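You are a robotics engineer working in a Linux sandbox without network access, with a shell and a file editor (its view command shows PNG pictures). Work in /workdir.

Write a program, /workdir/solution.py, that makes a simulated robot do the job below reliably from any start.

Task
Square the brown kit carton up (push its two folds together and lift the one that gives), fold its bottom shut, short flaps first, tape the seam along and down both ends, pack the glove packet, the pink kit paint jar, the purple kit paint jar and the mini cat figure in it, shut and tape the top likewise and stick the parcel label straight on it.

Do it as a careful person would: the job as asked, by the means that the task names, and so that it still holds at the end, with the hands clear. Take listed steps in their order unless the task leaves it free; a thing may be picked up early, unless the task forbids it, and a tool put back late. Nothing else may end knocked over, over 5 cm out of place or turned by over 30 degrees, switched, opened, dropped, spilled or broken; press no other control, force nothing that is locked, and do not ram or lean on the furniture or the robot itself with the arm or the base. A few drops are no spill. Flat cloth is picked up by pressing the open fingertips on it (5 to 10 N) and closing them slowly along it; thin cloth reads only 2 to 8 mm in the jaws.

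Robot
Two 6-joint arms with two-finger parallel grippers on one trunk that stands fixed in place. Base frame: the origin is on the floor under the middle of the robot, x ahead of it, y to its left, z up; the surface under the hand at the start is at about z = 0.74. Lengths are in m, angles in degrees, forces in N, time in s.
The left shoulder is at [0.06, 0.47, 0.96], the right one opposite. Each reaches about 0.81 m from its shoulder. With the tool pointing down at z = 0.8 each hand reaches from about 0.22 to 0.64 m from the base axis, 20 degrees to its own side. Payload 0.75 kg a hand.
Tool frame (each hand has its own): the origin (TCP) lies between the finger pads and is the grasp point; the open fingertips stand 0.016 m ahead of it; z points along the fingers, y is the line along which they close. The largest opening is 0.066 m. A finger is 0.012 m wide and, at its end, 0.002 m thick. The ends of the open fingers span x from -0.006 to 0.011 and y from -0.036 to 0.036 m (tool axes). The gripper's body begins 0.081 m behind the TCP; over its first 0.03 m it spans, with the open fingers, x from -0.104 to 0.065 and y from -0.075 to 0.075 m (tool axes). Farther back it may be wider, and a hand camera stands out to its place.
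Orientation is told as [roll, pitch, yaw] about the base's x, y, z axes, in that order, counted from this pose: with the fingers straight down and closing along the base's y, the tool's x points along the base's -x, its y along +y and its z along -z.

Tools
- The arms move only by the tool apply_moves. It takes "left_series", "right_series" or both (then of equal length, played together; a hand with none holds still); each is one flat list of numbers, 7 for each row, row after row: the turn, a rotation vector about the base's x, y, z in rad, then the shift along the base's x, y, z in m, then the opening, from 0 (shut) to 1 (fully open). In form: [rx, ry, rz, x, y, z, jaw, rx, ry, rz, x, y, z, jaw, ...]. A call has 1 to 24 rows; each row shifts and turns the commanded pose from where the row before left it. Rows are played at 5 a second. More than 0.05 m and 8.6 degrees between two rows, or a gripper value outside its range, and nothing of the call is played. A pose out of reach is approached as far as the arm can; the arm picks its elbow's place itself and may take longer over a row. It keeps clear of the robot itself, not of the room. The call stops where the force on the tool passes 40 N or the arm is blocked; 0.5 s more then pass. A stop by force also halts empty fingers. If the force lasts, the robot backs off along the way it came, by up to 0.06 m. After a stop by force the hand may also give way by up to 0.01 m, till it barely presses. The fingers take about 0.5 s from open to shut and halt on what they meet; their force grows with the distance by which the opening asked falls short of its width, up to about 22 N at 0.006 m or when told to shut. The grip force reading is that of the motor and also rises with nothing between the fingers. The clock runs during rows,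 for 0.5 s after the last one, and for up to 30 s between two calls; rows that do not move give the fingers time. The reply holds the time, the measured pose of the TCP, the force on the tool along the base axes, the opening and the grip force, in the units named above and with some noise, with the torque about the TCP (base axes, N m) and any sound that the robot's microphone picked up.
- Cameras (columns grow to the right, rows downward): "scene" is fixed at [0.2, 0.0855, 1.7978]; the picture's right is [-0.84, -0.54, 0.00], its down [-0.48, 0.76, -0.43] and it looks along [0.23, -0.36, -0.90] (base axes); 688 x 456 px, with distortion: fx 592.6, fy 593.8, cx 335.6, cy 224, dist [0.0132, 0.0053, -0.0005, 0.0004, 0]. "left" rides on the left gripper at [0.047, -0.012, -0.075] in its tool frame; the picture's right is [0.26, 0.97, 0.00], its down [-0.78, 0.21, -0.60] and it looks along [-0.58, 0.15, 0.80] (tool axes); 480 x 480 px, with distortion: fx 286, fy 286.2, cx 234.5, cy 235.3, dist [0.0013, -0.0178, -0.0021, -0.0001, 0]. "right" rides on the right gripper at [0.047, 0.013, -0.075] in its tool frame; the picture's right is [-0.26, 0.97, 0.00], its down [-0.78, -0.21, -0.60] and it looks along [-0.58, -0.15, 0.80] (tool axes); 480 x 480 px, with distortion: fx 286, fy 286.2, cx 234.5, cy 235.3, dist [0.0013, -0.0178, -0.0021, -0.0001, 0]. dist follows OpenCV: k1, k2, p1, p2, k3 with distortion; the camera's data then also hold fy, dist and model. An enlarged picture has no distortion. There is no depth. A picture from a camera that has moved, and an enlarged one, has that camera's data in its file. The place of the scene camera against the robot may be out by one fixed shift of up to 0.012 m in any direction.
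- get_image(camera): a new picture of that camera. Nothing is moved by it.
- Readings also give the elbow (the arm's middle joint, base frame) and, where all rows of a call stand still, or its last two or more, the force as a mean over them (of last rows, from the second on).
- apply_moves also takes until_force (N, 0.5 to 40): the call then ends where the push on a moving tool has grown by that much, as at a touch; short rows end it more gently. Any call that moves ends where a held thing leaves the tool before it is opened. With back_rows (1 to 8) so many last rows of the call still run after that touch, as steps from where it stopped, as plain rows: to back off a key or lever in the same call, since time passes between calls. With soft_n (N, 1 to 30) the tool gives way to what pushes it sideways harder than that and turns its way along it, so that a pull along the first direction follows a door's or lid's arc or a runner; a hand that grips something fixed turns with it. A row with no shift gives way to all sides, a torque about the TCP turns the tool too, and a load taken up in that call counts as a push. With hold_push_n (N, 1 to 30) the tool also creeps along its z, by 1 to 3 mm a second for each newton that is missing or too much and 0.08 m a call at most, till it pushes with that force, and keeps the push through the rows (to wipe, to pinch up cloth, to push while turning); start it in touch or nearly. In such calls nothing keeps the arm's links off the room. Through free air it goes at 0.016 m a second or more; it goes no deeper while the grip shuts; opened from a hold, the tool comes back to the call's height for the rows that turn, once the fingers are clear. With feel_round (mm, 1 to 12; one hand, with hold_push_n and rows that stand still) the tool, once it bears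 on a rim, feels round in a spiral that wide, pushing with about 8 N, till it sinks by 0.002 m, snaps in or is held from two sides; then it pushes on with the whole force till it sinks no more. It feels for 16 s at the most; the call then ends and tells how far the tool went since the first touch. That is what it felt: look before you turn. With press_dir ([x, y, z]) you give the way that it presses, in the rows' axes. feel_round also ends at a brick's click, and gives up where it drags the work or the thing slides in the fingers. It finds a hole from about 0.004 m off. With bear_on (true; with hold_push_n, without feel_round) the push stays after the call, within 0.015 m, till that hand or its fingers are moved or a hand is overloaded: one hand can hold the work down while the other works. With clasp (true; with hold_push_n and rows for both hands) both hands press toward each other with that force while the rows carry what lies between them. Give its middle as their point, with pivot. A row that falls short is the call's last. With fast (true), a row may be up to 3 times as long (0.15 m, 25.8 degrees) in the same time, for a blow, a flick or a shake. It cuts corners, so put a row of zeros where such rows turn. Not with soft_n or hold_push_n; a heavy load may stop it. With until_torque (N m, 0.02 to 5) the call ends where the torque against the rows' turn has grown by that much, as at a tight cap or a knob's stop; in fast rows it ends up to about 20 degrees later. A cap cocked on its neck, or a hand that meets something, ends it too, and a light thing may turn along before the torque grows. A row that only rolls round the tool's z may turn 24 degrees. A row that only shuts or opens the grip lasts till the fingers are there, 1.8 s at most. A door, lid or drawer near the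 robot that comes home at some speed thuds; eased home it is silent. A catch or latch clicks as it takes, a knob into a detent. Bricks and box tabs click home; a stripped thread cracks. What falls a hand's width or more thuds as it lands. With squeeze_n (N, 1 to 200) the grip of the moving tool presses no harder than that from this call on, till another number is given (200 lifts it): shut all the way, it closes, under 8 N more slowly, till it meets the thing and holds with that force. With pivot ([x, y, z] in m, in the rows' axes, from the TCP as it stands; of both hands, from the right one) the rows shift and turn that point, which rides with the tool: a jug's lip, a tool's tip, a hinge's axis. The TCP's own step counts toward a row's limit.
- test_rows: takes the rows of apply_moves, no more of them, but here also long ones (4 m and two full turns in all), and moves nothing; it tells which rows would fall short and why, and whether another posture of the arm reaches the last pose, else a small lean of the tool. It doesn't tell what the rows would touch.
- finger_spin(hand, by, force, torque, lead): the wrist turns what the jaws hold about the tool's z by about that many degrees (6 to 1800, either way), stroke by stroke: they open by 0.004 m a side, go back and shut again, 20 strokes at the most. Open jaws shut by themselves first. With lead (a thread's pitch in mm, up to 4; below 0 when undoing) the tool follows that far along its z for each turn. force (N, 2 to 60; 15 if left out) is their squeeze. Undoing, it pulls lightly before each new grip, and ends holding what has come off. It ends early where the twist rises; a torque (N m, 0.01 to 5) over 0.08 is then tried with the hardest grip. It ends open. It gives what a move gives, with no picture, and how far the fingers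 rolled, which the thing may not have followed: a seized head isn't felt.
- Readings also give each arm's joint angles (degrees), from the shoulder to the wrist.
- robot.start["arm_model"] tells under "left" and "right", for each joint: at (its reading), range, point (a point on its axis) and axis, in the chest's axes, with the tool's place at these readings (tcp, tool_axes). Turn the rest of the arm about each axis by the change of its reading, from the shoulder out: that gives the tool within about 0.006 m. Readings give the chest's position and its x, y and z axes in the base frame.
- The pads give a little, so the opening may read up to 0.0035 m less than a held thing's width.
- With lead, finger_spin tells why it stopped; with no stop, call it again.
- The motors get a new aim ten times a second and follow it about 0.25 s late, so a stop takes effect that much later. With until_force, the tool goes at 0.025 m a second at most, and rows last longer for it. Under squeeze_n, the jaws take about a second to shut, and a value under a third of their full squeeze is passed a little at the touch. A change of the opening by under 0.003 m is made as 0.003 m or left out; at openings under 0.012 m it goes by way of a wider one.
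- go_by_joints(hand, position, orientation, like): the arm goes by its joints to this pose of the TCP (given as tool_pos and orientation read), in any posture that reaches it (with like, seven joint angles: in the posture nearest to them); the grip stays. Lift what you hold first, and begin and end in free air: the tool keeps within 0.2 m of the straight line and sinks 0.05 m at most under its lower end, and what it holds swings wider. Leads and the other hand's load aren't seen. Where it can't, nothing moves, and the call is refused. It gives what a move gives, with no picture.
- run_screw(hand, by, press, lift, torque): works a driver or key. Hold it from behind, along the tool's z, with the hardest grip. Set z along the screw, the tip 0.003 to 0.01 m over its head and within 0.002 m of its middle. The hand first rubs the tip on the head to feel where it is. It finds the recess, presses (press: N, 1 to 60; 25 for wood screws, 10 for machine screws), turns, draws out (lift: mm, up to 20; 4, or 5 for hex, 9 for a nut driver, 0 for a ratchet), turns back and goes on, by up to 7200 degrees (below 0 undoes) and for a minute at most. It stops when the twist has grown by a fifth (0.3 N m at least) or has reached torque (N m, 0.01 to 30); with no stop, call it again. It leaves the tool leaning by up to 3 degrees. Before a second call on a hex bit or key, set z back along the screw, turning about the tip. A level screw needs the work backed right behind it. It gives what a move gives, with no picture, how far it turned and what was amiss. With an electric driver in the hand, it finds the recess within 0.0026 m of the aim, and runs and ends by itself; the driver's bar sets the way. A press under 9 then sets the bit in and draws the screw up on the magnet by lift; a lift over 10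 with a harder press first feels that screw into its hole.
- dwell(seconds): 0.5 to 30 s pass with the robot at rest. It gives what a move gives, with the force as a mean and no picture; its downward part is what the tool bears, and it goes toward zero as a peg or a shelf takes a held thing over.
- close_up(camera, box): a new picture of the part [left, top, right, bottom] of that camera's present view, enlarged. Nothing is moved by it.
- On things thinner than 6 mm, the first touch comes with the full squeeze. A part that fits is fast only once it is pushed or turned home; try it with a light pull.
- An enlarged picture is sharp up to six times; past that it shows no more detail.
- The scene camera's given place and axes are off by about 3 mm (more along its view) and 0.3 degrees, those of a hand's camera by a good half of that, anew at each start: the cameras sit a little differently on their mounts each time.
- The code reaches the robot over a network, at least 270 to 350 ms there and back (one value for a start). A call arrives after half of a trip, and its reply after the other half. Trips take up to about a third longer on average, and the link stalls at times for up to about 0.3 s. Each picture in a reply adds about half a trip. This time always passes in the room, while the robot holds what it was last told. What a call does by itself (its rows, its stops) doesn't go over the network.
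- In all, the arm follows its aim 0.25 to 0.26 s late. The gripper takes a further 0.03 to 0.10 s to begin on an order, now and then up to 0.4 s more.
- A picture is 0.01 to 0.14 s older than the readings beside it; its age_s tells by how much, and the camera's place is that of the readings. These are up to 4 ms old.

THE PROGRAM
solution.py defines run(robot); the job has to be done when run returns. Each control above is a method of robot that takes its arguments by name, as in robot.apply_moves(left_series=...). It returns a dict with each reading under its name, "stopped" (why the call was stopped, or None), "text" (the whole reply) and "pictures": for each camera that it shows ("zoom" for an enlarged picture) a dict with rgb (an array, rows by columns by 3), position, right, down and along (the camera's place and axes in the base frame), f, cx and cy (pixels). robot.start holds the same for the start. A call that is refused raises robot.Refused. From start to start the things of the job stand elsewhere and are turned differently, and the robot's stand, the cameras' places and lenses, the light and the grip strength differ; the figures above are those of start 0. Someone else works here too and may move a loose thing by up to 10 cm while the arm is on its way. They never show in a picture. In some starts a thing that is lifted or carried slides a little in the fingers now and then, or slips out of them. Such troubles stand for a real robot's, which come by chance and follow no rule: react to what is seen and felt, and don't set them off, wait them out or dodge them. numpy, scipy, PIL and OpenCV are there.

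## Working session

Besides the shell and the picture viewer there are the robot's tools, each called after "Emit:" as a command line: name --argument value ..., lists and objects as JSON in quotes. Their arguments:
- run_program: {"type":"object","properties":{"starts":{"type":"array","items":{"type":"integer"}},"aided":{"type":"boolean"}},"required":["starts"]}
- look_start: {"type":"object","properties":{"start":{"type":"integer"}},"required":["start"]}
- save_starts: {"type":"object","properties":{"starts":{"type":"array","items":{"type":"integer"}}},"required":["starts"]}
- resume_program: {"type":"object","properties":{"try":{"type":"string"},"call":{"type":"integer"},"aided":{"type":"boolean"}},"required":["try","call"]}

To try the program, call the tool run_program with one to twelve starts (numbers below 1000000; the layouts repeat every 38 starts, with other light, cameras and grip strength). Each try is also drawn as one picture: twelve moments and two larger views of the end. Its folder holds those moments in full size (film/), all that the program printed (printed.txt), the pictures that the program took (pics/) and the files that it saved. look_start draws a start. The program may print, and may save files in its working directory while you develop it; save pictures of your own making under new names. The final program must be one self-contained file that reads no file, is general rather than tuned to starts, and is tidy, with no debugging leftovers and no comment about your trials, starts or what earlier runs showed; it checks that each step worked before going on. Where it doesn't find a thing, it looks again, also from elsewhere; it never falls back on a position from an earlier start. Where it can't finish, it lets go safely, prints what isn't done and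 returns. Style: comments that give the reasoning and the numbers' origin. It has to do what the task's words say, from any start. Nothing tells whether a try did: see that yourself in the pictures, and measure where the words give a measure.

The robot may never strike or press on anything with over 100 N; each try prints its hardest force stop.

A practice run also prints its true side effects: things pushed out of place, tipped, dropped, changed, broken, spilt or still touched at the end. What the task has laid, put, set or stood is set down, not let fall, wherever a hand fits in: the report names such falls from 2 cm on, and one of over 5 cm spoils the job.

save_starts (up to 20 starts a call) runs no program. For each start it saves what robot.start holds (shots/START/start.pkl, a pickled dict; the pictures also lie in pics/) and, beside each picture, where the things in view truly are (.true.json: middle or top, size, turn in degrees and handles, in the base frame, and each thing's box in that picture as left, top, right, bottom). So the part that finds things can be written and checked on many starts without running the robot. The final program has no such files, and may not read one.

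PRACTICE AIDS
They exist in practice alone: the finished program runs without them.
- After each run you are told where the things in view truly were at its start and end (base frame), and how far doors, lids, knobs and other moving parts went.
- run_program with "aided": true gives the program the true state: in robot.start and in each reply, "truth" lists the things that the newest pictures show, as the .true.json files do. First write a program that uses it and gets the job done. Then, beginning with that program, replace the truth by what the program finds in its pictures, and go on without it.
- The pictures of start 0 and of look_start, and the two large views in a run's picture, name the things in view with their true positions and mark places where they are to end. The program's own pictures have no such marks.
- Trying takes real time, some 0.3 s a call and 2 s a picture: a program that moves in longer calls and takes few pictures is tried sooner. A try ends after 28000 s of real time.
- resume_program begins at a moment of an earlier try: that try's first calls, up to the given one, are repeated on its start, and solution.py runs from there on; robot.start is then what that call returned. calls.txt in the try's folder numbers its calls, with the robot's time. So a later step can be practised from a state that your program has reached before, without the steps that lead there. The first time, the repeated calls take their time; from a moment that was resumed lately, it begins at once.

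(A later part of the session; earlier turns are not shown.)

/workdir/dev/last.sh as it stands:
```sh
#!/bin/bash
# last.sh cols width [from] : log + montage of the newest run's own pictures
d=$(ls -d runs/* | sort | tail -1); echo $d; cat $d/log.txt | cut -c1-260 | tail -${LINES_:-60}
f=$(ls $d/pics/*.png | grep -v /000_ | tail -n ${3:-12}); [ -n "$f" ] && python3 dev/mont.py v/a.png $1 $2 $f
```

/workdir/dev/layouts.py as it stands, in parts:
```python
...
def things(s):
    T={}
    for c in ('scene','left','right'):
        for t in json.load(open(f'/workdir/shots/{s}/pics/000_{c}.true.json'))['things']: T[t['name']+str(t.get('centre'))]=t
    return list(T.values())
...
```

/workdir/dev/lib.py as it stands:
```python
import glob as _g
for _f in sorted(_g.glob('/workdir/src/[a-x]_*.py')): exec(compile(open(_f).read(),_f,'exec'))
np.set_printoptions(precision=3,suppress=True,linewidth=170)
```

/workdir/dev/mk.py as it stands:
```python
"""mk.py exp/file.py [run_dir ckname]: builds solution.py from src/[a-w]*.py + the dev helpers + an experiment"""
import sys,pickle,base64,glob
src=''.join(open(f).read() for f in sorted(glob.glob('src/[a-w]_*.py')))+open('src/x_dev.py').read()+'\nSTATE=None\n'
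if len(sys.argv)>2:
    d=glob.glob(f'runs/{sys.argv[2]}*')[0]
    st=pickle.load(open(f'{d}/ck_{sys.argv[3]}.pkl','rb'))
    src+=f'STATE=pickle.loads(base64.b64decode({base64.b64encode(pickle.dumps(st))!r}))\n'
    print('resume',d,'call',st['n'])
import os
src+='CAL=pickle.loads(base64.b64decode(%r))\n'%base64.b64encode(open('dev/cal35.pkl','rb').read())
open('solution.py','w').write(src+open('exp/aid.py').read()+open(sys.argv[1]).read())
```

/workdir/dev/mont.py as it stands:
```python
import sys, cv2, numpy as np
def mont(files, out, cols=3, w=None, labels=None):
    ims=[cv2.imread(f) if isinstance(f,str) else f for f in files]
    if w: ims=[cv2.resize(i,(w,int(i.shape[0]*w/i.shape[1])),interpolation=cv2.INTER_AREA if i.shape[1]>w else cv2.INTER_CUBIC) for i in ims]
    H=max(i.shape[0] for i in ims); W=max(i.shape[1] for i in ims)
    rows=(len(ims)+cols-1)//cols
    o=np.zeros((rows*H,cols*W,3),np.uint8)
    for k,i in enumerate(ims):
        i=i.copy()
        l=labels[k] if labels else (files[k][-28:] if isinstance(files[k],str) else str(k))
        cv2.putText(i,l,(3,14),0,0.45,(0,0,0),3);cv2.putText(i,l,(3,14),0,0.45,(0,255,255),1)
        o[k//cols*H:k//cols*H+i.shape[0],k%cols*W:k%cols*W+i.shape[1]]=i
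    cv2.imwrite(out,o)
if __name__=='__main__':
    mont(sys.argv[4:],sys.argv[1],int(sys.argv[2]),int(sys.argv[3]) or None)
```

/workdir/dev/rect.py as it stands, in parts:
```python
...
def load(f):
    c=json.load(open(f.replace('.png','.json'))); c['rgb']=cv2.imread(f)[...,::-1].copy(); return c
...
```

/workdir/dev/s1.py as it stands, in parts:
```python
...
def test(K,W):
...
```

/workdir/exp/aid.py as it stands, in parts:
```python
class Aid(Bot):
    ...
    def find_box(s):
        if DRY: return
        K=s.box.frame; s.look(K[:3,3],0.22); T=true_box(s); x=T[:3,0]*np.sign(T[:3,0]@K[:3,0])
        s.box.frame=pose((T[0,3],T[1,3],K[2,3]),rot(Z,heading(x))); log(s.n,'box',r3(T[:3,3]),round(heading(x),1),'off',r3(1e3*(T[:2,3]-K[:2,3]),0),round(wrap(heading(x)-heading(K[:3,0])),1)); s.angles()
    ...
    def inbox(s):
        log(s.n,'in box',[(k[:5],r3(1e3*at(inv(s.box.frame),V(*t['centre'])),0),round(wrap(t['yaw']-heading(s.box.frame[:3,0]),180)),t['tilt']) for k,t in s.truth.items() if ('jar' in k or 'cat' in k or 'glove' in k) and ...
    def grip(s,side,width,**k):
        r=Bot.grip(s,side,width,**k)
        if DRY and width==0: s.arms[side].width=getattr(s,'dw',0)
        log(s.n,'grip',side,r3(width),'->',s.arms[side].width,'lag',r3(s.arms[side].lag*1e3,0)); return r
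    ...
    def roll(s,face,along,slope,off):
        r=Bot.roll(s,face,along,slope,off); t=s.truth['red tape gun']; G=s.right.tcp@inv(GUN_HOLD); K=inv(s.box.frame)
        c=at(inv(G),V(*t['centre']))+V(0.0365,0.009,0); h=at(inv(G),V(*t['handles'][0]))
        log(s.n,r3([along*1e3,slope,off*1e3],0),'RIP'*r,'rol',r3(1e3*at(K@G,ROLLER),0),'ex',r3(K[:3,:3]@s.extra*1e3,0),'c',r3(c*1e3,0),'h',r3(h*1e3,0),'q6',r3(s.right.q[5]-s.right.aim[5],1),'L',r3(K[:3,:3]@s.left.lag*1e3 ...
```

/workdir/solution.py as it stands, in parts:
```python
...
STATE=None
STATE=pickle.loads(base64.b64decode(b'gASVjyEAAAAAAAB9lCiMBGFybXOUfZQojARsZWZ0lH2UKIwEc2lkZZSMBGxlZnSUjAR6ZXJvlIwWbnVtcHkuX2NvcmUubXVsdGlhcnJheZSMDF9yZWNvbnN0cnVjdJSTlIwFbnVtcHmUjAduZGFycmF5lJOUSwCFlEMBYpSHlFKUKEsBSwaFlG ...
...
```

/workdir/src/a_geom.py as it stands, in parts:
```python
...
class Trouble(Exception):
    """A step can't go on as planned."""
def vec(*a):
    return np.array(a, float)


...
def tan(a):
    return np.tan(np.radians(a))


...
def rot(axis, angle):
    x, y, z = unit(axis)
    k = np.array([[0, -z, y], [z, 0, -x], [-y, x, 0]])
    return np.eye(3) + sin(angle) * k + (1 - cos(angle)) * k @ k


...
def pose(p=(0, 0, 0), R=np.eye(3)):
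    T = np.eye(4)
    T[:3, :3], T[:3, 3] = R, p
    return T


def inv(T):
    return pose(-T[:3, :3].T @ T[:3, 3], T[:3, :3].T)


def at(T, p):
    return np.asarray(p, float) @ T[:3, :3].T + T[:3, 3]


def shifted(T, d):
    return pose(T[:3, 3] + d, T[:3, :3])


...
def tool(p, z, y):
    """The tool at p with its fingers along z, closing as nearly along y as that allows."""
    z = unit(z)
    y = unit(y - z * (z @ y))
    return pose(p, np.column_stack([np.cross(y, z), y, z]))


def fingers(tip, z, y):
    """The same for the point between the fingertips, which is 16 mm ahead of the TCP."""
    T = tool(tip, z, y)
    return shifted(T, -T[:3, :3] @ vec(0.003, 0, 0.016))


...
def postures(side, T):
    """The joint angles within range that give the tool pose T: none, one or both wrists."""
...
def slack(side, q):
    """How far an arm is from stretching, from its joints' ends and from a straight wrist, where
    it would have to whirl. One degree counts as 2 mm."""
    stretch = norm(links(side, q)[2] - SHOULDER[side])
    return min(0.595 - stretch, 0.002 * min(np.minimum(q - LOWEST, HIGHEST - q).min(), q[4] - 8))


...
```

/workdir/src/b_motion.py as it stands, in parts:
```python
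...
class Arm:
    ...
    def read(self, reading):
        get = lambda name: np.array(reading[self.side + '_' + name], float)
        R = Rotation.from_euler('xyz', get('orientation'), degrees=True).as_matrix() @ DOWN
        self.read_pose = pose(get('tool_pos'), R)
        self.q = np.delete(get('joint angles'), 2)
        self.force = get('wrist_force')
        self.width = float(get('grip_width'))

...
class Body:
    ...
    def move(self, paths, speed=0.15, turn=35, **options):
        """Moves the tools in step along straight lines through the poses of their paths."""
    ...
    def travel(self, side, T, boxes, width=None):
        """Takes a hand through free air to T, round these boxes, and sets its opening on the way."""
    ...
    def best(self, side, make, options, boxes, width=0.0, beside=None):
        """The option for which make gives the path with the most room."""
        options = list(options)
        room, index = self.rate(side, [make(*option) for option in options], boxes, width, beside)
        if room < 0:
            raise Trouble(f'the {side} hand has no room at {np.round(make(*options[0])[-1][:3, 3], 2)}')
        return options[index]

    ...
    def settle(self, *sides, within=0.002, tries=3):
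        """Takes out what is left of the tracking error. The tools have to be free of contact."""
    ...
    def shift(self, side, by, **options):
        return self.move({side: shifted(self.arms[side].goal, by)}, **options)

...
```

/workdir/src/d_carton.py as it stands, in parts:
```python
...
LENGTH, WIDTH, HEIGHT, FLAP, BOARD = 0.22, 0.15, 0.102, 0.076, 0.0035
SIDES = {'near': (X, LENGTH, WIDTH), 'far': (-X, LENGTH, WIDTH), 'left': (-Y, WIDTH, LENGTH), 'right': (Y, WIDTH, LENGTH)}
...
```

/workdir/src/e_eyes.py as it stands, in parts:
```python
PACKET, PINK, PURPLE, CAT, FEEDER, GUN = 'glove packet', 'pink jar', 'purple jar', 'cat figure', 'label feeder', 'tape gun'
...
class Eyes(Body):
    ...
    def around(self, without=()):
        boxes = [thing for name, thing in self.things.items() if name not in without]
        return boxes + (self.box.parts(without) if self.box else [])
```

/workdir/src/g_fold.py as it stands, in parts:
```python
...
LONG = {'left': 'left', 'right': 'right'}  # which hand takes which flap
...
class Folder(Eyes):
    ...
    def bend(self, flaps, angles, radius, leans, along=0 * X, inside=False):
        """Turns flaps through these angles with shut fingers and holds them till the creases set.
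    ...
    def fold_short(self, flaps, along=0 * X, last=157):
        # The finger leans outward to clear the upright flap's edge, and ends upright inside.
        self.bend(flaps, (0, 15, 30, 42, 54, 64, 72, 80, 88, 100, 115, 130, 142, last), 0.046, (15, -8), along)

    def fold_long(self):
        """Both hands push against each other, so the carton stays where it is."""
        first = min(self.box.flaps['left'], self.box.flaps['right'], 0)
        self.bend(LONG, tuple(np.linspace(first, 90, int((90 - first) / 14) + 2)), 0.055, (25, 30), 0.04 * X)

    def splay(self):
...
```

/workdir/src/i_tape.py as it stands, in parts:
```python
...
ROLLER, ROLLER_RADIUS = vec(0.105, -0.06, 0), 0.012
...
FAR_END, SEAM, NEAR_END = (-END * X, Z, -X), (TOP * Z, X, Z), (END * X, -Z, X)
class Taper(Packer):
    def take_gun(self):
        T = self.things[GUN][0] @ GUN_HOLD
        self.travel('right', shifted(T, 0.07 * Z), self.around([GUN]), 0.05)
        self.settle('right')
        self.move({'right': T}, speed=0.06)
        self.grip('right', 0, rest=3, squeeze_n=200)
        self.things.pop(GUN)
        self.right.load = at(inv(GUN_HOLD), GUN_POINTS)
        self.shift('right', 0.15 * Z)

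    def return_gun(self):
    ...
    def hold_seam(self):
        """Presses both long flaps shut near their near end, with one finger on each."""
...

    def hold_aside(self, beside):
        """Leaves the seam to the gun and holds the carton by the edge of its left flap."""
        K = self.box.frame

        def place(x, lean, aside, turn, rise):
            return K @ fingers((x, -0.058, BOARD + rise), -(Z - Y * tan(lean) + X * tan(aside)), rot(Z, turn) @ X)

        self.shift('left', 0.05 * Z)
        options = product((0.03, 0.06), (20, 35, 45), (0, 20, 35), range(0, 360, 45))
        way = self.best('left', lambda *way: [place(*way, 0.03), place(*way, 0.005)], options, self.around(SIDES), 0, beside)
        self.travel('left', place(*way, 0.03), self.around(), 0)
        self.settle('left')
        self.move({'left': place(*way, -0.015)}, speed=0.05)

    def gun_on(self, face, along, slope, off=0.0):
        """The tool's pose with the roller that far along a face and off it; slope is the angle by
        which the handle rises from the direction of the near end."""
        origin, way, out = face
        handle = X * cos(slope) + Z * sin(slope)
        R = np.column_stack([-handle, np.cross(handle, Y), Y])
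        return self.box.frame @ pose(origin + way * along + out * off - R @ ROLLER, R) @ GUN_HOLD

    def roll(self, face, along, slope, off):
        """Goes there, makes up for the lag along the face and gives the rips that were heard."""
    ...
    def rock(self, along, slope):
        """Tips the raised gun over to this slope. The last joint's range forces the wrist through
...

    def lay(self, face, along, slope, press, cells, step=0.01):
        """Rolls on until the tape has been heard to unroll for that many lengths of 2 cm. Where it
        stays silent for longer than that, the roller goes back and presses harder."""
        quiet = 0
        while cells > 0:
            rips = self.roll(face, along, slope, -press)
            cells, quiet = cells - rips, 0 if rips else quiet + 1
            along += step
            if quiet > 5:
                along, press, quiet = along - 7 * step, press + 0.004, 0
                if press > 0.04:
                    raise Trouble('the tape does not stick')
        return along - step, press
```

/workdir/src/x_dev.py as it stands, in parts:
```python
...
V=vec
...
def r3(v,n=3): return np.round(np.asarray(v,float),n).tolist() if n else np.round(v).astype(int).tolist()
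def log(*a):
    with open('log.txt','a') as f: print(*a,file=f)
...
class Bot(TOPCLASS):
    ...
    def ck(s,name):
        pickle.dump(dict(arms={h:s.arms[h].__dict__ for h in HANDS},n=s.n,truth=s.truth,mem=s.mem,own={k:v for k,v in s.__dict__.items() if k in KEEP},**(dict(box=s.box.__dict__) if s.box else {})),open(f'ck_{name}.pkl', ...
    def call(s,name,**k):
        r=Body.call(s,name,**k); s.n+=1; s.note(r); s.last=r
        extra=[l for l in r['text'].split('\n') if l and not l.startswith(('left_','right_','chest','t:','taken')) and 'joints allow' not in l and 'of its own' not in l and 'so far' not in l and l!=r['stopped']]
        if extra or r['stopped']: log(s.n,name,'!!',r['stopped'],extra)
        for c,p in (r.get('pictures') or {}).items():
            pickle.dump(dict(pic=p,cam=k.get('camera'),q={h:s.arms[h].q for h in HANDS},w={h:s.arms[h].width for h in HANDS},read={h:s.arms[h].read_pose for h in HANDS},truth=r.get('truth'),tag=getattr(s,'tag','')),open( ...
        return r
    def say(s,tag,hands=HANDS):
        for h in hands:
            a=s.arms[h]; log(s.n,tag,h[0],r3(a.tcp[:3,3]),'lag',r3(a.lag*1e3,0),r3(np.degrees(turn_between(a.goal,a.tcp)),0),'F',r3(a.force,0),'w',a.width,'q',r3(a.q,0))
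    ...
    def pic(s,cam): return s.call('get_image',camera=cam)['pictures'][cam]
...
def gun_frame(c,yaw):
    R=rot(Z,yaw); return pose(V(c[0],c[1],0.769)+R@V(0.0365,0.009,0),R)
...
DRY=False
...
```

```bash
cd /workdir; python3 - <<'E'
import re
p='src/g_fold.py'; s=open(p).read()
s=s.replace('''    def fold_long(self):
        """Both hands push against each other, so the carton stays where it is."""
        first = min(self.box.flaps['left'], self.box.flaps['right'], 0)
        self.bend(LONG, tuple(np.linspace(first, 90, int((90 - first) / 14) + 2)), 0.055, (25, 30), 0.04 * X)
''','''    def pin(self, spots, leans, turns, without, beside=None):
        """Presses the carton on the table with the left fingertip at one of these spots."""
        def place(spot, lean, aside, turn, rise):
            return self.box.frame @ fingers(spot + rise * Z, -(Z - Y * tan(lean) + X * tan(aside)), rot(Z, turn) @ X)

        options = product(spots, leans, (0, 20, 35), turns)
        way = self.best('left', lambda *way: [place(*way, 0.03), place(*way, 0.012)], options, self.around(without), 0, beside)
        self.travel('left', place(*way, 0.03), self.around(), 0)
        self.settle('left')
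        self.move({'left': place(*way, -0.018)}, speed=0.05)

    def fold_long(self):
        """Both hands push against each other, so the carton stays where it is."""
        first = min(self.box.flaps['left'], self.box.flaps['right'], 0)
        self.bend(LONG, tuple(np.linspace(first, 90, int((90 - first) / 14) + 2)), 0.055, (25 - first / 3, 30), 0.03 * X)
''')
open(p,'w').write(s)
E
cat > exp/e41.py <<'E'
def run(robot):
    b=Aid(robot,STATE)
    b.move({'right':shifted(b.right.goal,0.03*Z)})
    b.pin([vec(x,-0.079,0.002) for x in (0,0.02)],(30,),(0,180),['left']); b.say('pin')
    b.fold_short({'right':'far'},last=152); b.find_box(); b.fold_short({'right':'near'},last=152); b.find_box(); b.inbox(); b.shift('left',0.08*Z); b.ck('shorts')
    b.fold_long(); b.find_box(); b.ck('long')
    b.take_gun(); b.hold_seam(); b.find_box(); b.ck('held')
E
python3 dev/mk.py exp/e41.py 069 atT && python3 dev/dry.py 35 && grep -v "^[0-9]* L " /tmp/dry/log.txt
```

```text
resume runs/069_start35 call 472
call 61 right BAD [0.448, -0.537, 0.788] from [-16, 25, 132, 115, 13, -141] to [-16, 19, 132, 88, 12, -114]
call 61 right BAD [0.447, -0.538, 0.817] from [-16, 19, 132, 88, 12, -114] to [-16, 14, 132, 60, 13, -85]
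dry ok 68 calls 224 rows 2 bad
473 best left (array([ 0.   , -0.079,  0.002]), 30, 35, 0) 0.012 [47, 41, 70, 38, 34, 82]
477 pin l [0.445, -0.053, 0.84] lag [0, 0, 0] [0, 0, 0] F [1, 0, 0] w 0.0 q [47, 45, 72, 44, 29, 75]
477 pin r [0.468, -0.21, 0.974] lag [-3, -2, -18] [0, 1, -1] F [0, 0, 0] w 0.04 q [31, 13, 93, 5, 53, -25]
477 best right (0, 15, 0) 0.013 [23, 33, 75, 18, 69, -43]
496 best right (10, -15, 0) 0.011 [75, 28, 85, -35, 67, 35]
513 in box [('glove', [53, 13, -86], -90, 0), ('kit p', [5, -299, -81], 77, 0), ('kit p', [5, -50, -78], -50, 0), ('mini ', [-6, -8, -64], -6, 21)]
CK shorts 514
514 best left (0, -30, 315) 0.007 [31, 42, 72, 58, 54, 13]
514 best right (0, -40, 270) 0.008 [15, 1, 148, 72, 54, 2]
CK long 530
533 grip right 0.0 -> 0 lag [0, 0, 0]
534 best left (30, -1) 0.03 [67, 38, 61, -14, 52, 33]
CK held 540
```

Emit:
resume_program --try "runs/069_start35" --call 472 --aided true

```text
start 35: the program ran to its end; ended at 1031 s after 82 calls; force stops 1, the hardest at 40 N; side effects: kit carton back top is still touched; kit carton front top is still touched; pk gun is still touched; picture: runs/070_start35/film.png
truly, at the start (base frame, m): brown kit carton middle [0.474, -0.105, 0.742], turned -90.0 degrees; glove packet middle [0.44, 0.348, 0.753], turned 91.0 degrees; brown kit carton inside top [0.429, -0.105, 0.818], turned -90.0 degrees; kit paint jar middle [0.566, 0.042, 0.765], turned 7.0 degrees; kit paint jar middle [0.497, 0.235, 0.765], turned 35.0 degrees; mini cat figure middle [0.352, 0.304, 0.778], turned -99.0 degrees; parcel label middle [0.594, 0.195, 0.815], turned -90.0 degrees; brown kit carton left bottom flap middle [0.389, -0.07, 0.748], turned to 0.0 degrees (shut 90.0, open 0.0); brown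 kit carton front bottom flap middle [0.385, -0.105, 0.742], turned to 0.0 degrees (shut 90.0, open 0.0); label feeder middle [0.62, 0.195, 0.777], turned -90.0 degrees; brown kit carton back bottom flap middle [0.385, -0.255, 0.751], turned to 0.0 degrees (shut 90.0, open 0.0); brown kit carton left wall middle [0.474, -0.07, 0.748], turned to 2.0 degrees (shut 90.0, open 0.0); brown kit carton back wall middle [0.474, -0.255, 0.751], turned to 178.0 degrees (shut 90.0, open 0.0); brown kit carton left top flap middle [0.559, -0.07, 0.748], turned to 0.0 degrees (shut 90.0, open 0.0)
truly, at the end (base frame, m): brown kit carton middle [0.353, -0.201, 0.793], turned 146.0 degrees; glove packet middle [0.339, -0.122, 0.761], turned 57.0 degrees; brown kit carton inside top [0.396, -0.138, 0.748], turned 146.0 degrees; kit paint jar middle [0.577, 0.111, 0.765], turned 39.0 degrees; kit paint jar middle [0.415, -0.093, 0.769], turned 98.0 degrees; mini cat figure middle [0.401, -0.134, 0.782], turned -35.0 degrees; parcel label middle [0.594, 0.195, 0.815], turned -90.0 degrees; brown kit carton right top flap middle [0.333, -0.093, 0.84], turned to 90.0 degrees (shut 90.0, open 0.0); brown kit carton back top flap middle [0.412, -0.102, 0.846], turned to 86.9 degrees (shut 90.0, open 0.0); brown kit carton front top flap middle [0.374, -0.17, 0.846], turned to 86.1 degrees (shut 90.0, open 0.0); red tape gun middle [0.499, -0.526, 0.903], turned 5.0 degrees; brown kit carton right wall middle [0.3, -0.073, 0.793], turned to 87.6 degrees (shut 90.0, open 0.0); brown kit carton right bottom flap middle [0.333, -0.094, 0.746], turned to 89.7 degrees (shut 90.0, open 0.0); brown kit carton back wall middle [0.433, -0.07, 0.793], turned to 92.4 degrees (shut 90.0, open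 0.0); brown kit carton left top flap middle [0.454, -0.178, 0.84], turned to 89.6 degrees (shut 90.0, open 0.0); brown kit carton back bottom flap middle [0.412, -0.102, 0.742], turned to 89.6 degrees (shut 90.0, open 0.0)
truly, parts that move: brown kit carton left bottom flap turns from 90 (shut) to 0 (open) degrees: 0 at the start, 0 to 89.7 on the way, 89.7 at the end; brown kit carton front bottom flap turns from 90 (shut) to 0 (open) degrees: 0 at the start, 0 to 89.8 on the way, 89.6 at the end; brown kit carton back bottom flap turns from 90 (shut) to 0 (open) degrees: 0 at the start, 0 to 89.8 on the way, 89.6 at the end; brown kit carton left wall turns from 90 (shut) to 0 (open) degrees: 2 at the start, 2 to 87.6 on the way, 87.6 at the end; brown kit carton back wall turns from 90 (shut) to 0 (open) degrees: 178 at the start, 92.4 to 178 on the way, 92.4 at the end; brown kit carton left top flap turns from 90 (shut) to 0 (open) degrees: 0 at the start, -0.8 to 148.1 on the way, 89.6 at the end; brown kit carton back top flap turns from 90 (shut) to 0 (open) degrees: -60.1 at the start, -63.2 to 90.3 on the way, 86.9 at the end; brown kit carton right top flap turns from 90 (shut) to 0 (open) degrees: -0.7 at the start, -7.5 to 149.5 on the way, 90 at the end
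```

```bash
cd /workdir; LINES_=100 dev/last.sh 2 500 4
```

```text
runs/070_start35
473 best left (array([ 0.   , -0.079,  0.002]), 30, 35, 0) 0.012 [47, 41, 70, 38, 34, 82]
478 pin l [0.442, -0.056, 0.856] lag [-2, -3, 16] [-1, -1, 0] F [0, -1, 14] w 0.0 q [48, 43, 73, 44, 28, 76]
478 pin r [0.472, -0.21, 0.991] lag [2, -2, -1] [-1, 0, 1] F [3, 2, -2] w 0.0399 q [31, 12, 91, 5, 55, -26]
478 best right (0, 15, 0) 0.013 [23, 33, 75, 18, 69, -43]
483 L [-2, -4, 17] R [-1, -4, -6] bt=-61 ft=-59 lt=6 lw=88 rt=-1
484 L [-3, -3, 17] R [3, -10, -6] bt=-61 ft=-59 lt=11 lw=88 rt=-1
485 L [-3, -3, 17] R [6, -13, -3] bt=-61 ft=-59 lt=26 lw=88 rt=-1
486 L [-3, -3, 17] R [5, -11, -1] bt=-61 ft=-59 lt=44 lw=88 rt=-1
487 L [-3, -3, 17] R [4, -11, 0] bt=-61 ft=-59 lt=57 lw=88 rt=-1
488 L [-3, -3, 17] R [2, -9, 2] bt=-61 ft=-59 lt=67 lw=88 rt=-1
489 L [-2, -3, 17] R [0, -8, 3] bt=-61 ft=-59 lt=73 lw=88 rt=-1
490 L [-2, -3, 17] R [-1, -7, 4] bt=-61 ft=-59 lt=81 lw=88 rt=-1
491 L [-2, -3, 17] R [-3, -5, 3] bt=-61 ft=-59 lt=90 lw=88 rt=-1
492 L [-2, -3, 17] R [-4, -5, 4] bt=-61 ft=-59 lt=100 lw=88 rt=-1
493 L [-2, -3, 17] R [-5, -4, 3] bt=-61 ft=-59 lt=114 lw=88 rt=-1
494 L [-3, -4, 17] R [-7, -4, 2] bt=-62 ft=-59 lt=127 lw=88 rt=-1
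495 L [-3, -4, 17] R [-9, -2, 2] bt=-62 ft=-59 lt=137 lw=88 rt=-1
496 L [-3, -4, 16] R [-10, -1, 2] bt=-62 ft=-59 lt=146 lw=88 rt=-1
499 box [0.399, -0.126, 0.795] 141.9 off [2, 1] 0.0
499  bb=89.8 bt=-61.9 back=92.4 ft=-58.6 lt=89.2 left=87.6 rb=89.7 rt=-0.7 right=87.6 [([0.353, -0.189, 0.797], 141.0, 92)]
499 best right (0, -15, 90) 0.009 [72, 25, 89, -26, 60, -66]
502 L [-3, -4, 16] R [-4, 2, -4] bt=-62 lt=89 lw=88 rt=3
503 L [-3, -4, 16] R [-8, 5, -2] bt=-62 ft=-59 lt=89 lw=88 rt=13
504 L [-3, -4, 16] R [-9, 5, 0] bt=-62 ft=-59 lt=89 lw=88 rt=32
505 L [-3, -4, 16] R [-9, 4, 1] bt=-62 ft=-59 lt=89 lw=88 rt=43
506 L [-3, -4, 16] R [-10, 3, 1] bt=-62 ft=-59 lt=89 lw=88 rt=56
507 L [-3, -4, 16] R [-10, 3, 1] bt=-62 ft=-59 lt=89 rt=65
508 L [-3, -4, 16] R [-8, 1, 2] bt=-62 ft=-59 lt=89 rt=72
509 L [-3, -4, 16] R [-7, 0, 2] bt=-62 ft=-59 lt=89 rt=79
510 L [-3, -4, 16] R [-6, -1, 3] bt=-62 ft=-59 lt=89 rt=85
511 L [-3, -4, 16] R [-5, -1, 4] bt=-62 ft=-59 lt=89 rt=98
512 L [-3, -4, 16] R [-4, -3, 4] bt=-62 ft=-59 lt=89 rt=112
513 L [-4, -5, 16] R [-3, -5, 4] bt=-62 ft=-59 lt=89 rt=129
514 L [-4, -5, 16] R [-1, -6, 2] bt=-63 ft=-59 lt=89 rt=143
515 L [-4, -5, 16] R [1, -9, 1] bt=-63 ft=-59 lt=89 rt=149
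518 box [0.399, -0.127, 0.793] 142.0 off [0, 0] 0.1
518  bb=89.7 bt=-63.0 back=92.4 ft=-58.6 lt=89.1 left=87.6 rb=89.7 rt=90.2 right=87.6 [([0.353, -0.189, 0.795], 141.0, 91)]
518 in box [('glove', [53, 13, -85], 90, 1), ('kit p', [6, -297, -81], 77, 0), ('kit p', [4, -50, -77], -50, 1), ('mini ', [-7, -8, -62], -6, 22)]
CK shorts 519
519 best left (0, -30, 315) 0.007 [31, 42, 72, 58, 54, 14]
519 best right (0, -40, 315) 0.008 [15, 1, 147, 71, 54, -58]
525 L [4, 3, 1] R [-1, -3, -5] bt=-31 ft=-57 lt=89 rt=90
526 L [2, 4, -7] R [-2, -2, -4] bt=-22 ft=-44 lt=89 rt=90
527 L [3, 5, -11] R [-1, -2, -3] bt=-20 ft=-28 lt=89 rt=90
528 L [6, 4, -8] R [-2, -2, -6] bt=-18 ft=-8 lt=89 rt=90
529 L [6, 6, -9] R [-2, -3, -7] bt=-17 ft=14 lt=89 rt=90
530 L [6, 6, -7] R [-2, -3, -9] bt=-10 ft=35 lt=89 rt=90
531 L [5, 3, -3] R [-2, -2, -8] bt=13 ft=40 lt=89 rt=90
532 L [3, 3, -2] R [-3, -2, -7] bt=24 ft=49 lt=89 rt=90
533 L [3, 3, 3] R [-3, -2, -7] bt=36 ft=59 lt=89 rt=90
534 L [4, 1, 9] R [-3, -2, -7] bt=50 ft=68 lt=89 rt=90
535 L [4, 1, 11] R [-3, -3, -6] bt=67 ft=79 lt=89 rt=90
536 L [2, 0, 11] R [-2, -1, -5] bt=87 ft=87 lt=90 rt=90
539 box [0.393, -0.135, 0.793] 147.2 off [-6, -9] 5.2
539  bb=89.6 bt=47.9 back=92.4 fb=89.6 ft=46.8 lt=89.2 left=87.6 rt=90.0 right=87.6 [([0.353, -0.201, 0.793], 146.0, 90)]
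CK long 539
544 apply_moves !! stopped in row 1 (right hand): the force on the tool passed its limit at 40 N (the readings are from after the stop); the commanded pose is now the measured one []
544 grip right 0.0 -> 0.0216 lag [0, 0, 0]
545 best left (40, -1) 0.03 [71, 37, 68, -30, 45, 53]
554 box [0.393, -0.135, 0.793] 147.2 off [0, 1] 0.1
554  bb=89.6 bt=86.8 back=92.4 ft=86.0 lt=89.6 rb=89.7 rt=90.0 right=87.6 [([0.353, -0.201, 0.793], 146.0, 90)]
CK held 554
```

View /workdir/v/a.png

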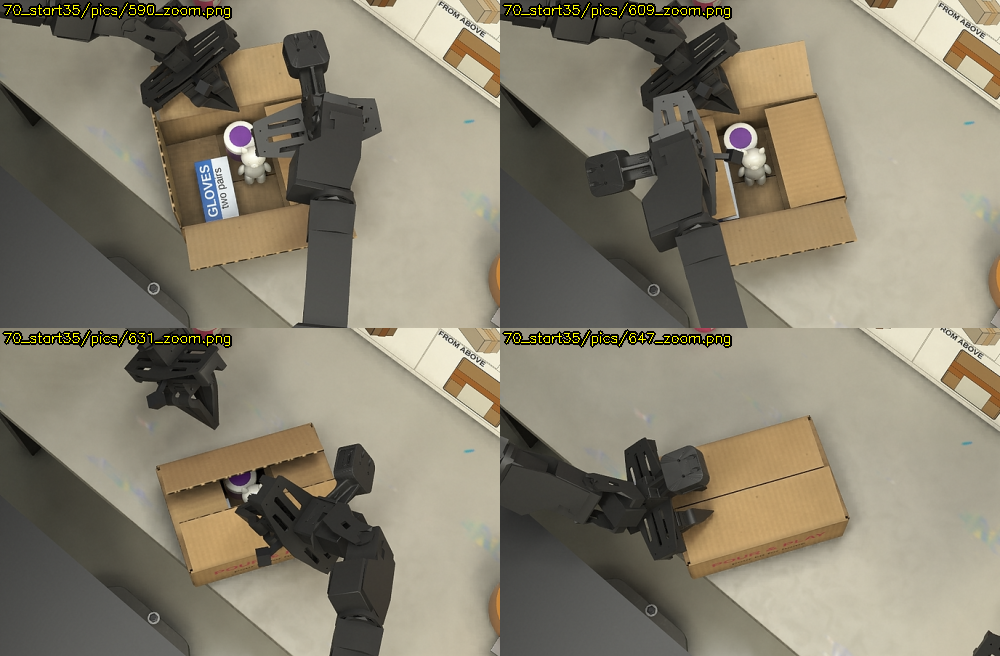

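```bash
cd /workdir; cat dev/s1.py; cat exp/e33.py exp/e34.py | cut -c1-330
```

```text
exec(open('/workdir/dev/lib.py').read())
xw=0.11+BOARD+0.012; zt=BOARD+0.012
HP=hand_points('right',0.022); GPt=at(inv(GRIP),gun_points())
def sl(q):
    st=norm(links('right',q)[2]-SHOULDER['right']); return min(0.575-st,0.002*np.minimum(q-LOWEST,HIGHEST-q).min())
def test(K,W):
    R=K[:3,:3]; out=[]
    body=[(K@pose((0,0,-0.05)),(0.227,0.157,0.107))]
    for x,z,al,br in W:
        T=gun_at(at(K,(x,0,z)),R@X,al)@GRIP
        qs=[q for q in postures('right',T) if br==0 or q[4]*br>0]
        if not qs: out.append(-0.1); continue
        q=max(qs,key=sl)
        out.append(min(sl(q),gap(at(T,HP),FURNITURE+body),gap(at(T,GPt),FURNITURE),gap(link_points('right',q)[4:],FURNITURE+body)-LINK_RADIUS))
    return out
if __name__=='__main__':
  for top in (0.917,0.8455):
    W=[(-xw,-0.04,140,1),(-xw,0,130,1),(-0.02,zt,100,1),(-0.02,zt,45,-1),(0.1,zt,45,-1),(xw,0,25,-1),(xw,-0.04,22,-1)]
    for h in (110,120,130,140,150,160):
        print('top',top,'heading',h,'   y=',[-0.25,-0.2,-0.15,-0.1,-0.05,0])
        for x in (0.34,0.38,0.42,0.46):
            print('  x',x,' '.join('%4d(%d)'%(1e3*min(o),np.argmin(o)) for y in (-0.25,-0.2,-0.15,-0.1,-0.05,0) for o in [test(pose((x,y,top),rot(Z,h)),W)]))
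def run(robot):
    b=Bot(robot,STATE); C=V(0.39,-0.1,0.9); W=Wf(b); a=b.right
    K=pose(V(0.4,-0.098,0.917),rot(Z,153)); R=K[:3,:3]
    b.box=Box(K); b.box.flaps.update(near=90,far=95,left=90,right=90)
    b.by('right',0.04*R@X); b.by('right',0.12*Z); b.by('left',0.06*Z)
    G=gun_frame((0.488,-0.526),10)@GRIP
    b.travel('right',shifted(G,0.07*Z),b.around()); b.settle('right'); gun_err(b,'over'); b.go('right',shifted(G,0.02*Z),speed=0.06); b.touch('right'); b.grip('right',0.05,rest=2); b.right.load=np.zeros((0,3)); b.by('right',0.1*Z); b.look(G[:3,3],0.2)
    log(b.truth['red tape gun']); b.ck('free')
    D=0.078
    def hold(B,side,p,sg,off=0):
        out=SIDES[side][0]
        return B@fingers(out*(WIDTH/2+BOARD+off),-out*cos(p)-Z*sin(p),sg*X)
    B0=K@pose(-D*Z); mid=pose((0.41,-0.05,0.915),rot(Z,172)); B1=pose((0.385,0.0,0.8455-0.102+D),rot(Z,165)@rot(Y,180))
    def stations(d):
        S=[(B0,30),(shifted(B0,0.02*Z),30)]+[(mid@pose(R=rot(Y,d*f)),30*cos(f)) for f in range(0,181,15)]+[(shifted(B1,0.02*Z),-30),(B1,-30)]
        return S
    d=1; sg={}
    for side in HANDS:
        sg[side],=b.best(side,lambda s:[hold(B,side,p,s) for B,p in stations(d)],[(1,),(-1,)],[],0.066)
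    for side in HANDS:
        b.travel(side,hold(B0,side,30,sg[side],0.025),b.around(),0.066)
    b.settle(*HANDS); b.move({s:hold(B0,s,30,sg[s],0.0) for s in HANDS},speed=0.04); b.watch()
    SQ=-0.018
    b.move({s:hold(B0,s,30,sg[s],SQ) for s in HANDS},speed=0.04); b.watch(); b.look(C,0.25); b.ck('clasp')
    S=stations(d)
    for i,j in ((1,3),(3,6),(6,9),(9,12),(12,15),(15,16)):
        b.move({s:[hold(B,s,p,sg[s],SQ) for B,p in S[i:j]] for s in HANDS},speed=0.08,turn=25); b.watch()
        if not DRY:
            T=true_box(b); e=inv(S[j-1][0])@T; log('   box in plan',r3(e[:3,3]*1e3,0),r3(e[:3,0],2),r3(e[:3,2],2))
        if i in (3,6,12): b.look(C,0.25)
    b.move({s:hold(shifted(B1,-0.003*Z),s,-30,sg[s],SQ) for s in HANDS},speed=0.03); b.watch()
    b.move({s:hold(B1,s,-30,sg[s],0.03) for s in HANDS},speed=0.04); b.look(C,0.25); b.angles(); b.ck('upright')
def run(robot):
    b=Bot(robot,STATE); C=V(0.39,-0.1,0.9); W=Wf(b); a=b.right
    K=pose(V(0.4,-0.098,0.917),rot(Z,153)); R=K[:3,:3]
    b.box=Box(K); b.box.flaps.update(near=90,far=95,left=90,right=90)
    D=0.07
    def hold(B,side,p,sg,off=0):
        out=SIDES[side][0]
        return B@fingers(out*(WIDTH/2+BOARD+off),-out*cos(p)-Z*sin(p),sg*X)
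    B0=K@pose(-D*Z); B1=pose((0.42,-0.06,B0[2,3]),rot(Z,172)); sg={'left':1,'right':-1}
    for side in HANDS:
        b.travel(side,hold(B0,side,30,sg[side],0.025),b.around(),0.05); log(side,r3(hold(B0,side,30,sg[side])[:3,0],2))
    b.settle(*HANDS); SQ=-0.015
    b.move({s:[hold(B0,s,30,sg[s],SQ),hold(B1,s,30,sg[s],SQ),hold(B1,s,30,sg[s],0.03)] for s in HANDS},speed=0.05); b.watch(); b.ck('slid')
    for p in (0,8,16,24):
        if not DRY:
            T=true_box(b); B1=pose((T[0,3],T[1,3],B0[2,3]),rot(Z,heading(-T[:3,0])))
        b.move({s:hold(B1,s,p,sg[s],0.015) for s in HANDS}); b.settle(*HANDS)
        b.move({s:hold(B1,s,p,sg[s],SQ) for s in HANDS},speed=0.04); b.watch()
        b.move({s:hold(shifted(B1,0.025*Z),s,p,sg[s],SQ) for s in HANDS},speed=0.04); b.watch(); b.say(f'p{p}')
        if not DRY: sbox(b)
        if p==0: b.pic('right')
        b.move({s:[hold(B1,s,p,sg[s],SQ),hold(B1,s,p,sg[s],0.02)] for s in HANDS},speed=0.04)
```

```bash
cd /workdir; cat > dev/s4.py <<'E'
exec(open('/workdir/dev/s1.py').read().split("if __name__")[0])
for top in (0.917,0.8455):
    print('top',top)
    for h in (120,130,138,146,154,162,170,178):
        row=[]
        for x,y in ((0.36,-0.13),(0.39,-0.1),(0.39,-0.13),(0.39,-0.17),(0.42,-0.17)):
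            K=pose((x,y,top),rot(Z,h)); o=[]
            for seg in ([[(-xw,-0.03,a,1),(-xw,0.02,a,1)] for a in (140,130,120)],[[(-0.12,zt,a,1),(-0.02,zt,a,1)] for a in (100,110)],[[(-0.02,zt,a,-1),(0.12,zt,a,-1)] for a in (45,35,55)],[[(xw,0.0,a,-1),(xw-0.02,-0.03,a,-1)] for a in (22,30,36)]):
                v=[min(test(K,W)) for W in seg]; k=next((i for i,u in enumerate(v) if u>0.012),int(np.argmax(v))); o.append('%3d'%seg[k][0][2] if v[k]>0.012 else '%2d?'%max(-9,1e3*v[k]))
            row.append(' '.join(o))
        print(h,' | '.join(row))
E
python3 dev/s4.py
```

```text
top 0.917
120 140 100  45 -1? | 140 100  8? -9? | 140 110  45 -1? | 140 110  45  22 | 140 100  45  22
130 140 100  45  22 | 140 100  45  30 | 140 100  45  22 | 140 100  45  22 | 140 100  45  22
138 140 100  45  22 | 140 100  45  22 | 140 100  45  22 | 140 100  45  22 | 140 100  45  22
146 140 100  45  22 | 130 100  45  22 | 130 100  45  22 | 130 100  45  22 | 120 100  45  22
154 120 100  45  22 | -3? 100  45  22 |  0? 100  45  22 |  3? 100  45  22 | -9? 100  45  22
162 -9? 100  45  22 | -9? 100  45  22 | -9? 100  45  22 | -9? 100  45  22 | -9?  3?  45  22
170 -9? 100  45  22 | -9? -9?  45  22 | -9? -7?  45  22 | -9?  0?  45  22 | -9? -9?  45  22
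178 -9? -9?  45  22 | -9? -9?  45  22 | -9? -9?  45  22 | -9? -9?  45  22 | -9? -9?  45  22
top 0.8455
120 140 100  45  36 | 140 100  55 -9? | 140 110  45  36 | 140 100  45  22 | 140 100  45  22
130 140 100  45  22 | 140 100  45  22 | 140 100  45  22 | 140 100  45  22 | 140 100  45  22
138 140 100  45  22 | 140 100  45  22 | 140 100  45  22 | 140 100  45  22 | 140 100  45  22
146 140 100  45  30 | 140 100  45  22 | 140 100  45  22 | 140 100  45  22 | 130 100  45  22
154 130 100  45  8? | 120 100  45  22 | 120 100  45  22 | 120 100  45  22 | -3? 100  45  22
162 11? 100  45  5? | -9? 100  45  22 | -9? 100  45  22 | -9? 100  45  22 | -9? 100  45  22
170 -9? 100  45  5? | -9? 11?  45  22 | -9? 100  45  22 | -9? 100  45  22 | -9?  0?  45  22
178 -9? 100  45  6? | -9? -9?  45  22 | -9? -9?  35  22 | -9?  0?  35  22 | -9? -9?  35  22
```

```bash
cd /workdir; python3 - <<'E'
p='src/a_geom.py'; s=open(p).read()
s=s.replace("HIGHEST - q).min(), q[4] - 8))","HIGHEST - q).min(), abs(q[4]) - 8))")
open(p,'w').write(s)
p='src/i_tape.py'; s=open(p).read()
a=s.index('    def hold_aside'); b=s.index('    def gun_on')
s=s[:a]+s[b:]
a=s.index('    def lay(')
s=s[:a]+'''    def slope_for(self, face, span, slopes, bent):
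        """The first of these slopes at which the arm takes the gun over that span with ease."""
        def ease(slope):
            ends = [postures('right', inv(self.right.base) @ self.gun_on(face, along, slope)) for along in span]
            return min(max([min(slack('right', q), 0.03) for q in end if (q[4] > 0) == bent], default=-1) for end in ends)

        slope = max(slopes, key=ease)
        if ease(slope) < 0.005:
            raise Trouble('the tape gun cannot reach the seam')
        return slope

    def lay(self, face, span, slope, press, lengths):
        """Rolls along a span until that many lengths of 2 cm have been heard to unroll, and gives
        where it got to. Where the tape stays silent, the roller goes back and presses harder."""
        along = heard = span[0]
        self.roll(face, along, slope, 0.004)
        while True:
            rips = self.roll(face, along, slope, -press)
            lengths, heard = lengths - rips, along if rips else heard
            if lengths <= 0:
                return along
            along += 0.01
            if along > min(heard + 0.055, span[1]):
                along, press = max(heard - 0.02, span[0] - 0.01), press + 0.005
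                if press > 0.045:
                    raise Trouble('the tape does not stick')

    def tape(self):
        """One strip: up the far end, along the seam and down the near end. The gun has 6 degrees
        of play in the jaws, which moves the roller by 2 cm, so the way is told by ear."""
        self.extra = np.zeros(3)
        slope = self.slope_for(FAR_END, (-0.04, 0.03), (140, 132, 124, 116), True)
        self.travel('right', self.gun_on(FAR_END, -0.035, slope, 0.02), self.around())
        self.settle('right')
        self.lay(FAR_END, (-0.035, 0.02), slope, 0.024, 2)
        self.roll(FAR_END, 0.0, slope, 0.0)
        self.roll(FAR_END, 0.045, slope - 8, 0.0)
        slope = self.slope_for(SEAM, (-0.13, -0.02), (100, 108), True)
        self.roll(SEAM, -0.12, slope, 0.025)
        along = self.lay(SEAM, (-0.12, -0.015), slope, 0.013, 5)
        # The tape now holds the flaps, so the left hand can leave the seam to the gun.
        self.roll(SEAM, along, slope, 0.016)
        slope, last = (self.slope_for(face, span, slopes, False) for face, span, slopes in
                       ((SEAM, (along, 0.13), (45, 38, 52)), (NEAR_END, (-0.03, 0.03), (22, 29, 36))))
        self.shift('left', 0.05 * Z)
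        self.pin([vec(x, -0.058, BOARD) for x in (0.03, 0.06)], (20, 35, 45), range(0, 360, 45), SIDES,
                 [self.gun_on(SEAM, x, slope) for x in (along, 0.05, 0.12)] + [self.gun_on(NEAR_END, 0.02, last)])
        self.rock(along + 0.02, slope)
        self.lay(SEAM, (along + 0.02, 0.135), slope, 0.015, 6)
        self.roll(SEAM, 0.12, slope, 0.02)
        self.roll(NEAR_END, -0.04, last, 0.012)
        self.lay(NEAR_END, (-0.015, 0.04), last, 0.024, 2)
        # The blade cuts once the roller is 9 cm from the last place where the tape sticks.
        self.roll(NEAR_END, 0.0, last, 0.02)
        self.roll(NEAR_END, -0.1, last + 10, 0.025)
        self.shift('left', 0.06 * Z)
'''
s=s.replace("""        self.grip('right', 0, rest=3, squeeze_n=200)
        self.things.pop(GUN)""","""        self.grip('right', 0.028, rest=1)
        self.grip('right', 0, rest=3, squeeze_n=200)
        self.things.pop(GUN)""")
open(p,'w').write(s)
p='exp/aid.py'; s=open(p).read()
s=s.replace("r=Bot.roll(s,face,along,slope,off); t=","r=Bot.roll(s,face,along,slope,off)\n        if DRY: s.dn=getattr(s,'dn',0)+1; return int(off<0 and s.dn%2)\n        t=")
s=s.replace("'RIP'*r,","s.heard,").replace(",'ex',r3(K[:3,:3]@s.extra*1e3,0),'c',r3(c*1e3,0),'h',r3(h*1e3,0),'q6',r3(s.right.q[5]-s.right.aim[5],1)",",'true',r3(1e3*at(K@G,ROLLER+c+(c-(h-h0))*0.8),0),'ex',r3(K[:3,:3]@s.extra*1e3,0)")
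s=s.replace("h=at(inv(G),V(*t['handles'][0]))","h=at(inv(G),V(*t['handles'][0])); h0=V(-0.125,-0.0235,0)")
s+='''    def travel(s,side,*a,**k):
        r=Bot.travel(s,side,*a,**k)
        if side=='right' and len(s.right.load)>100 and not DRY: s.pic('scene')
        return r
'''
open(p,'w').write(s)
p='src/x_dev.py'; s=open(p).read()
s=s.replace("and 'so far' not in l","and 'so far' not in l and 'heard' not in l")
open(p,'w').write(s)
E
python3 - <<'E'
import json,pickle,numpy as np
exec(open('/workdir/dev/lib.py').read())
st=pickle.load(open('/workdir/runs/067_start35/ck_purple.pkl','rb')); t=st['truth']['red tape gun']; print(t, at(inv(gun_frame(t['centre'],t['yaw'])),V(*t['handles'][0])))
E
cat > exp/e42.py <<'E'
def run(robot):
    b=Aid(robot,STATE)
    try: b.tape()
    except Trouble as e: log('TROUBLE',e)
    log(b.heard); b.ck('taped'); b.find_box()
    b.return_gun(); b.travel('left',tool((0.3,0.25,1.02),-Z,Y),b.around()); b.find_box(); b.ck('free')
E
python3 dev/mk.py exp/e42.py 070 held && python3 dev/dry.py 35 && grep -v "^[0-9]* L " /tmp/dry/log.txt
```

```text
{'name': 'red tape gun', 'centre': [0.494, -0.532, 0.769], 'size': [0.307, 0.125, 0.058], 'yaw': 5.0, 'tilt': 0, 'foot_top_z': [0.74, 0.798], 'handles': [[0.402, -0.557, 0.769]], 'n': 349} [-0.13  -0.026  0.   ]
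resume runs/070_start35 call 554
call 30 right BAD [0.382, -0.133, 1.063] from [40, -8, 121, 67, 12, 89] to [43, -9, 122, 68, 8, 87]
call 30 right BAD [0.373, -0.127, 1.063] from [43, -9, 122, 68, 8, 87] to [46, -10, 123, 70, 3, 84]
call 30 right BAD [0.364, -0.121, 1.062] from [46, -10, 123, 70, 3, 84] to [49, -10, 124, 71, -1, 82]
call 30 right BAD [0.356, -0.114, 1.061] from [49, -10, 124, 71, -1, 82] to [53, -10, 125, 72, -6, 79]
call 53 right BAD [-0.035, 0.088, 1.175] from [102, 4, 97, 79, -14, 27] to [102, 3, 97, 77, -7, 26]
call 53 right BAD [-0.056, 0.079, 1.181] from [102, 3, 97, 77, -7, 26] to [102, 1, 98, 75, -1, 24]
call 53 right BAD [-0.077, 0.067, 1.187] from [102, 1, 98, 75, -1, 24] to [102, 0, 98, 73, 6, 22]
call 73 right BAD [0.447, -0.538, 0.807] from [-16, 20, 132, 93, 12, -119] to [-16, 15, 132, 69, 12, -94]
dry ok 75 calls 257 rows 8 bad
580 best left (array([ 0.06  , -0.058 ,  0.0035]), 35, 20, 315) 0.018 [49, 36, 76, 42, 43, 41]
[]
CK taped 607
627 grip right 0.05 -> 0.05 lag [0, 0, 0]
CK free 629
```

```bash
cd /workdir; sed -i 's/h0=V(-0.125,-0.0235,0)/h0=V(-0.13,-0.026,0)/' exp/aid.py; python3 dev/mk.py exp/e42.py 070 held
```

```text
resume runs/070_start35 call 554
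```

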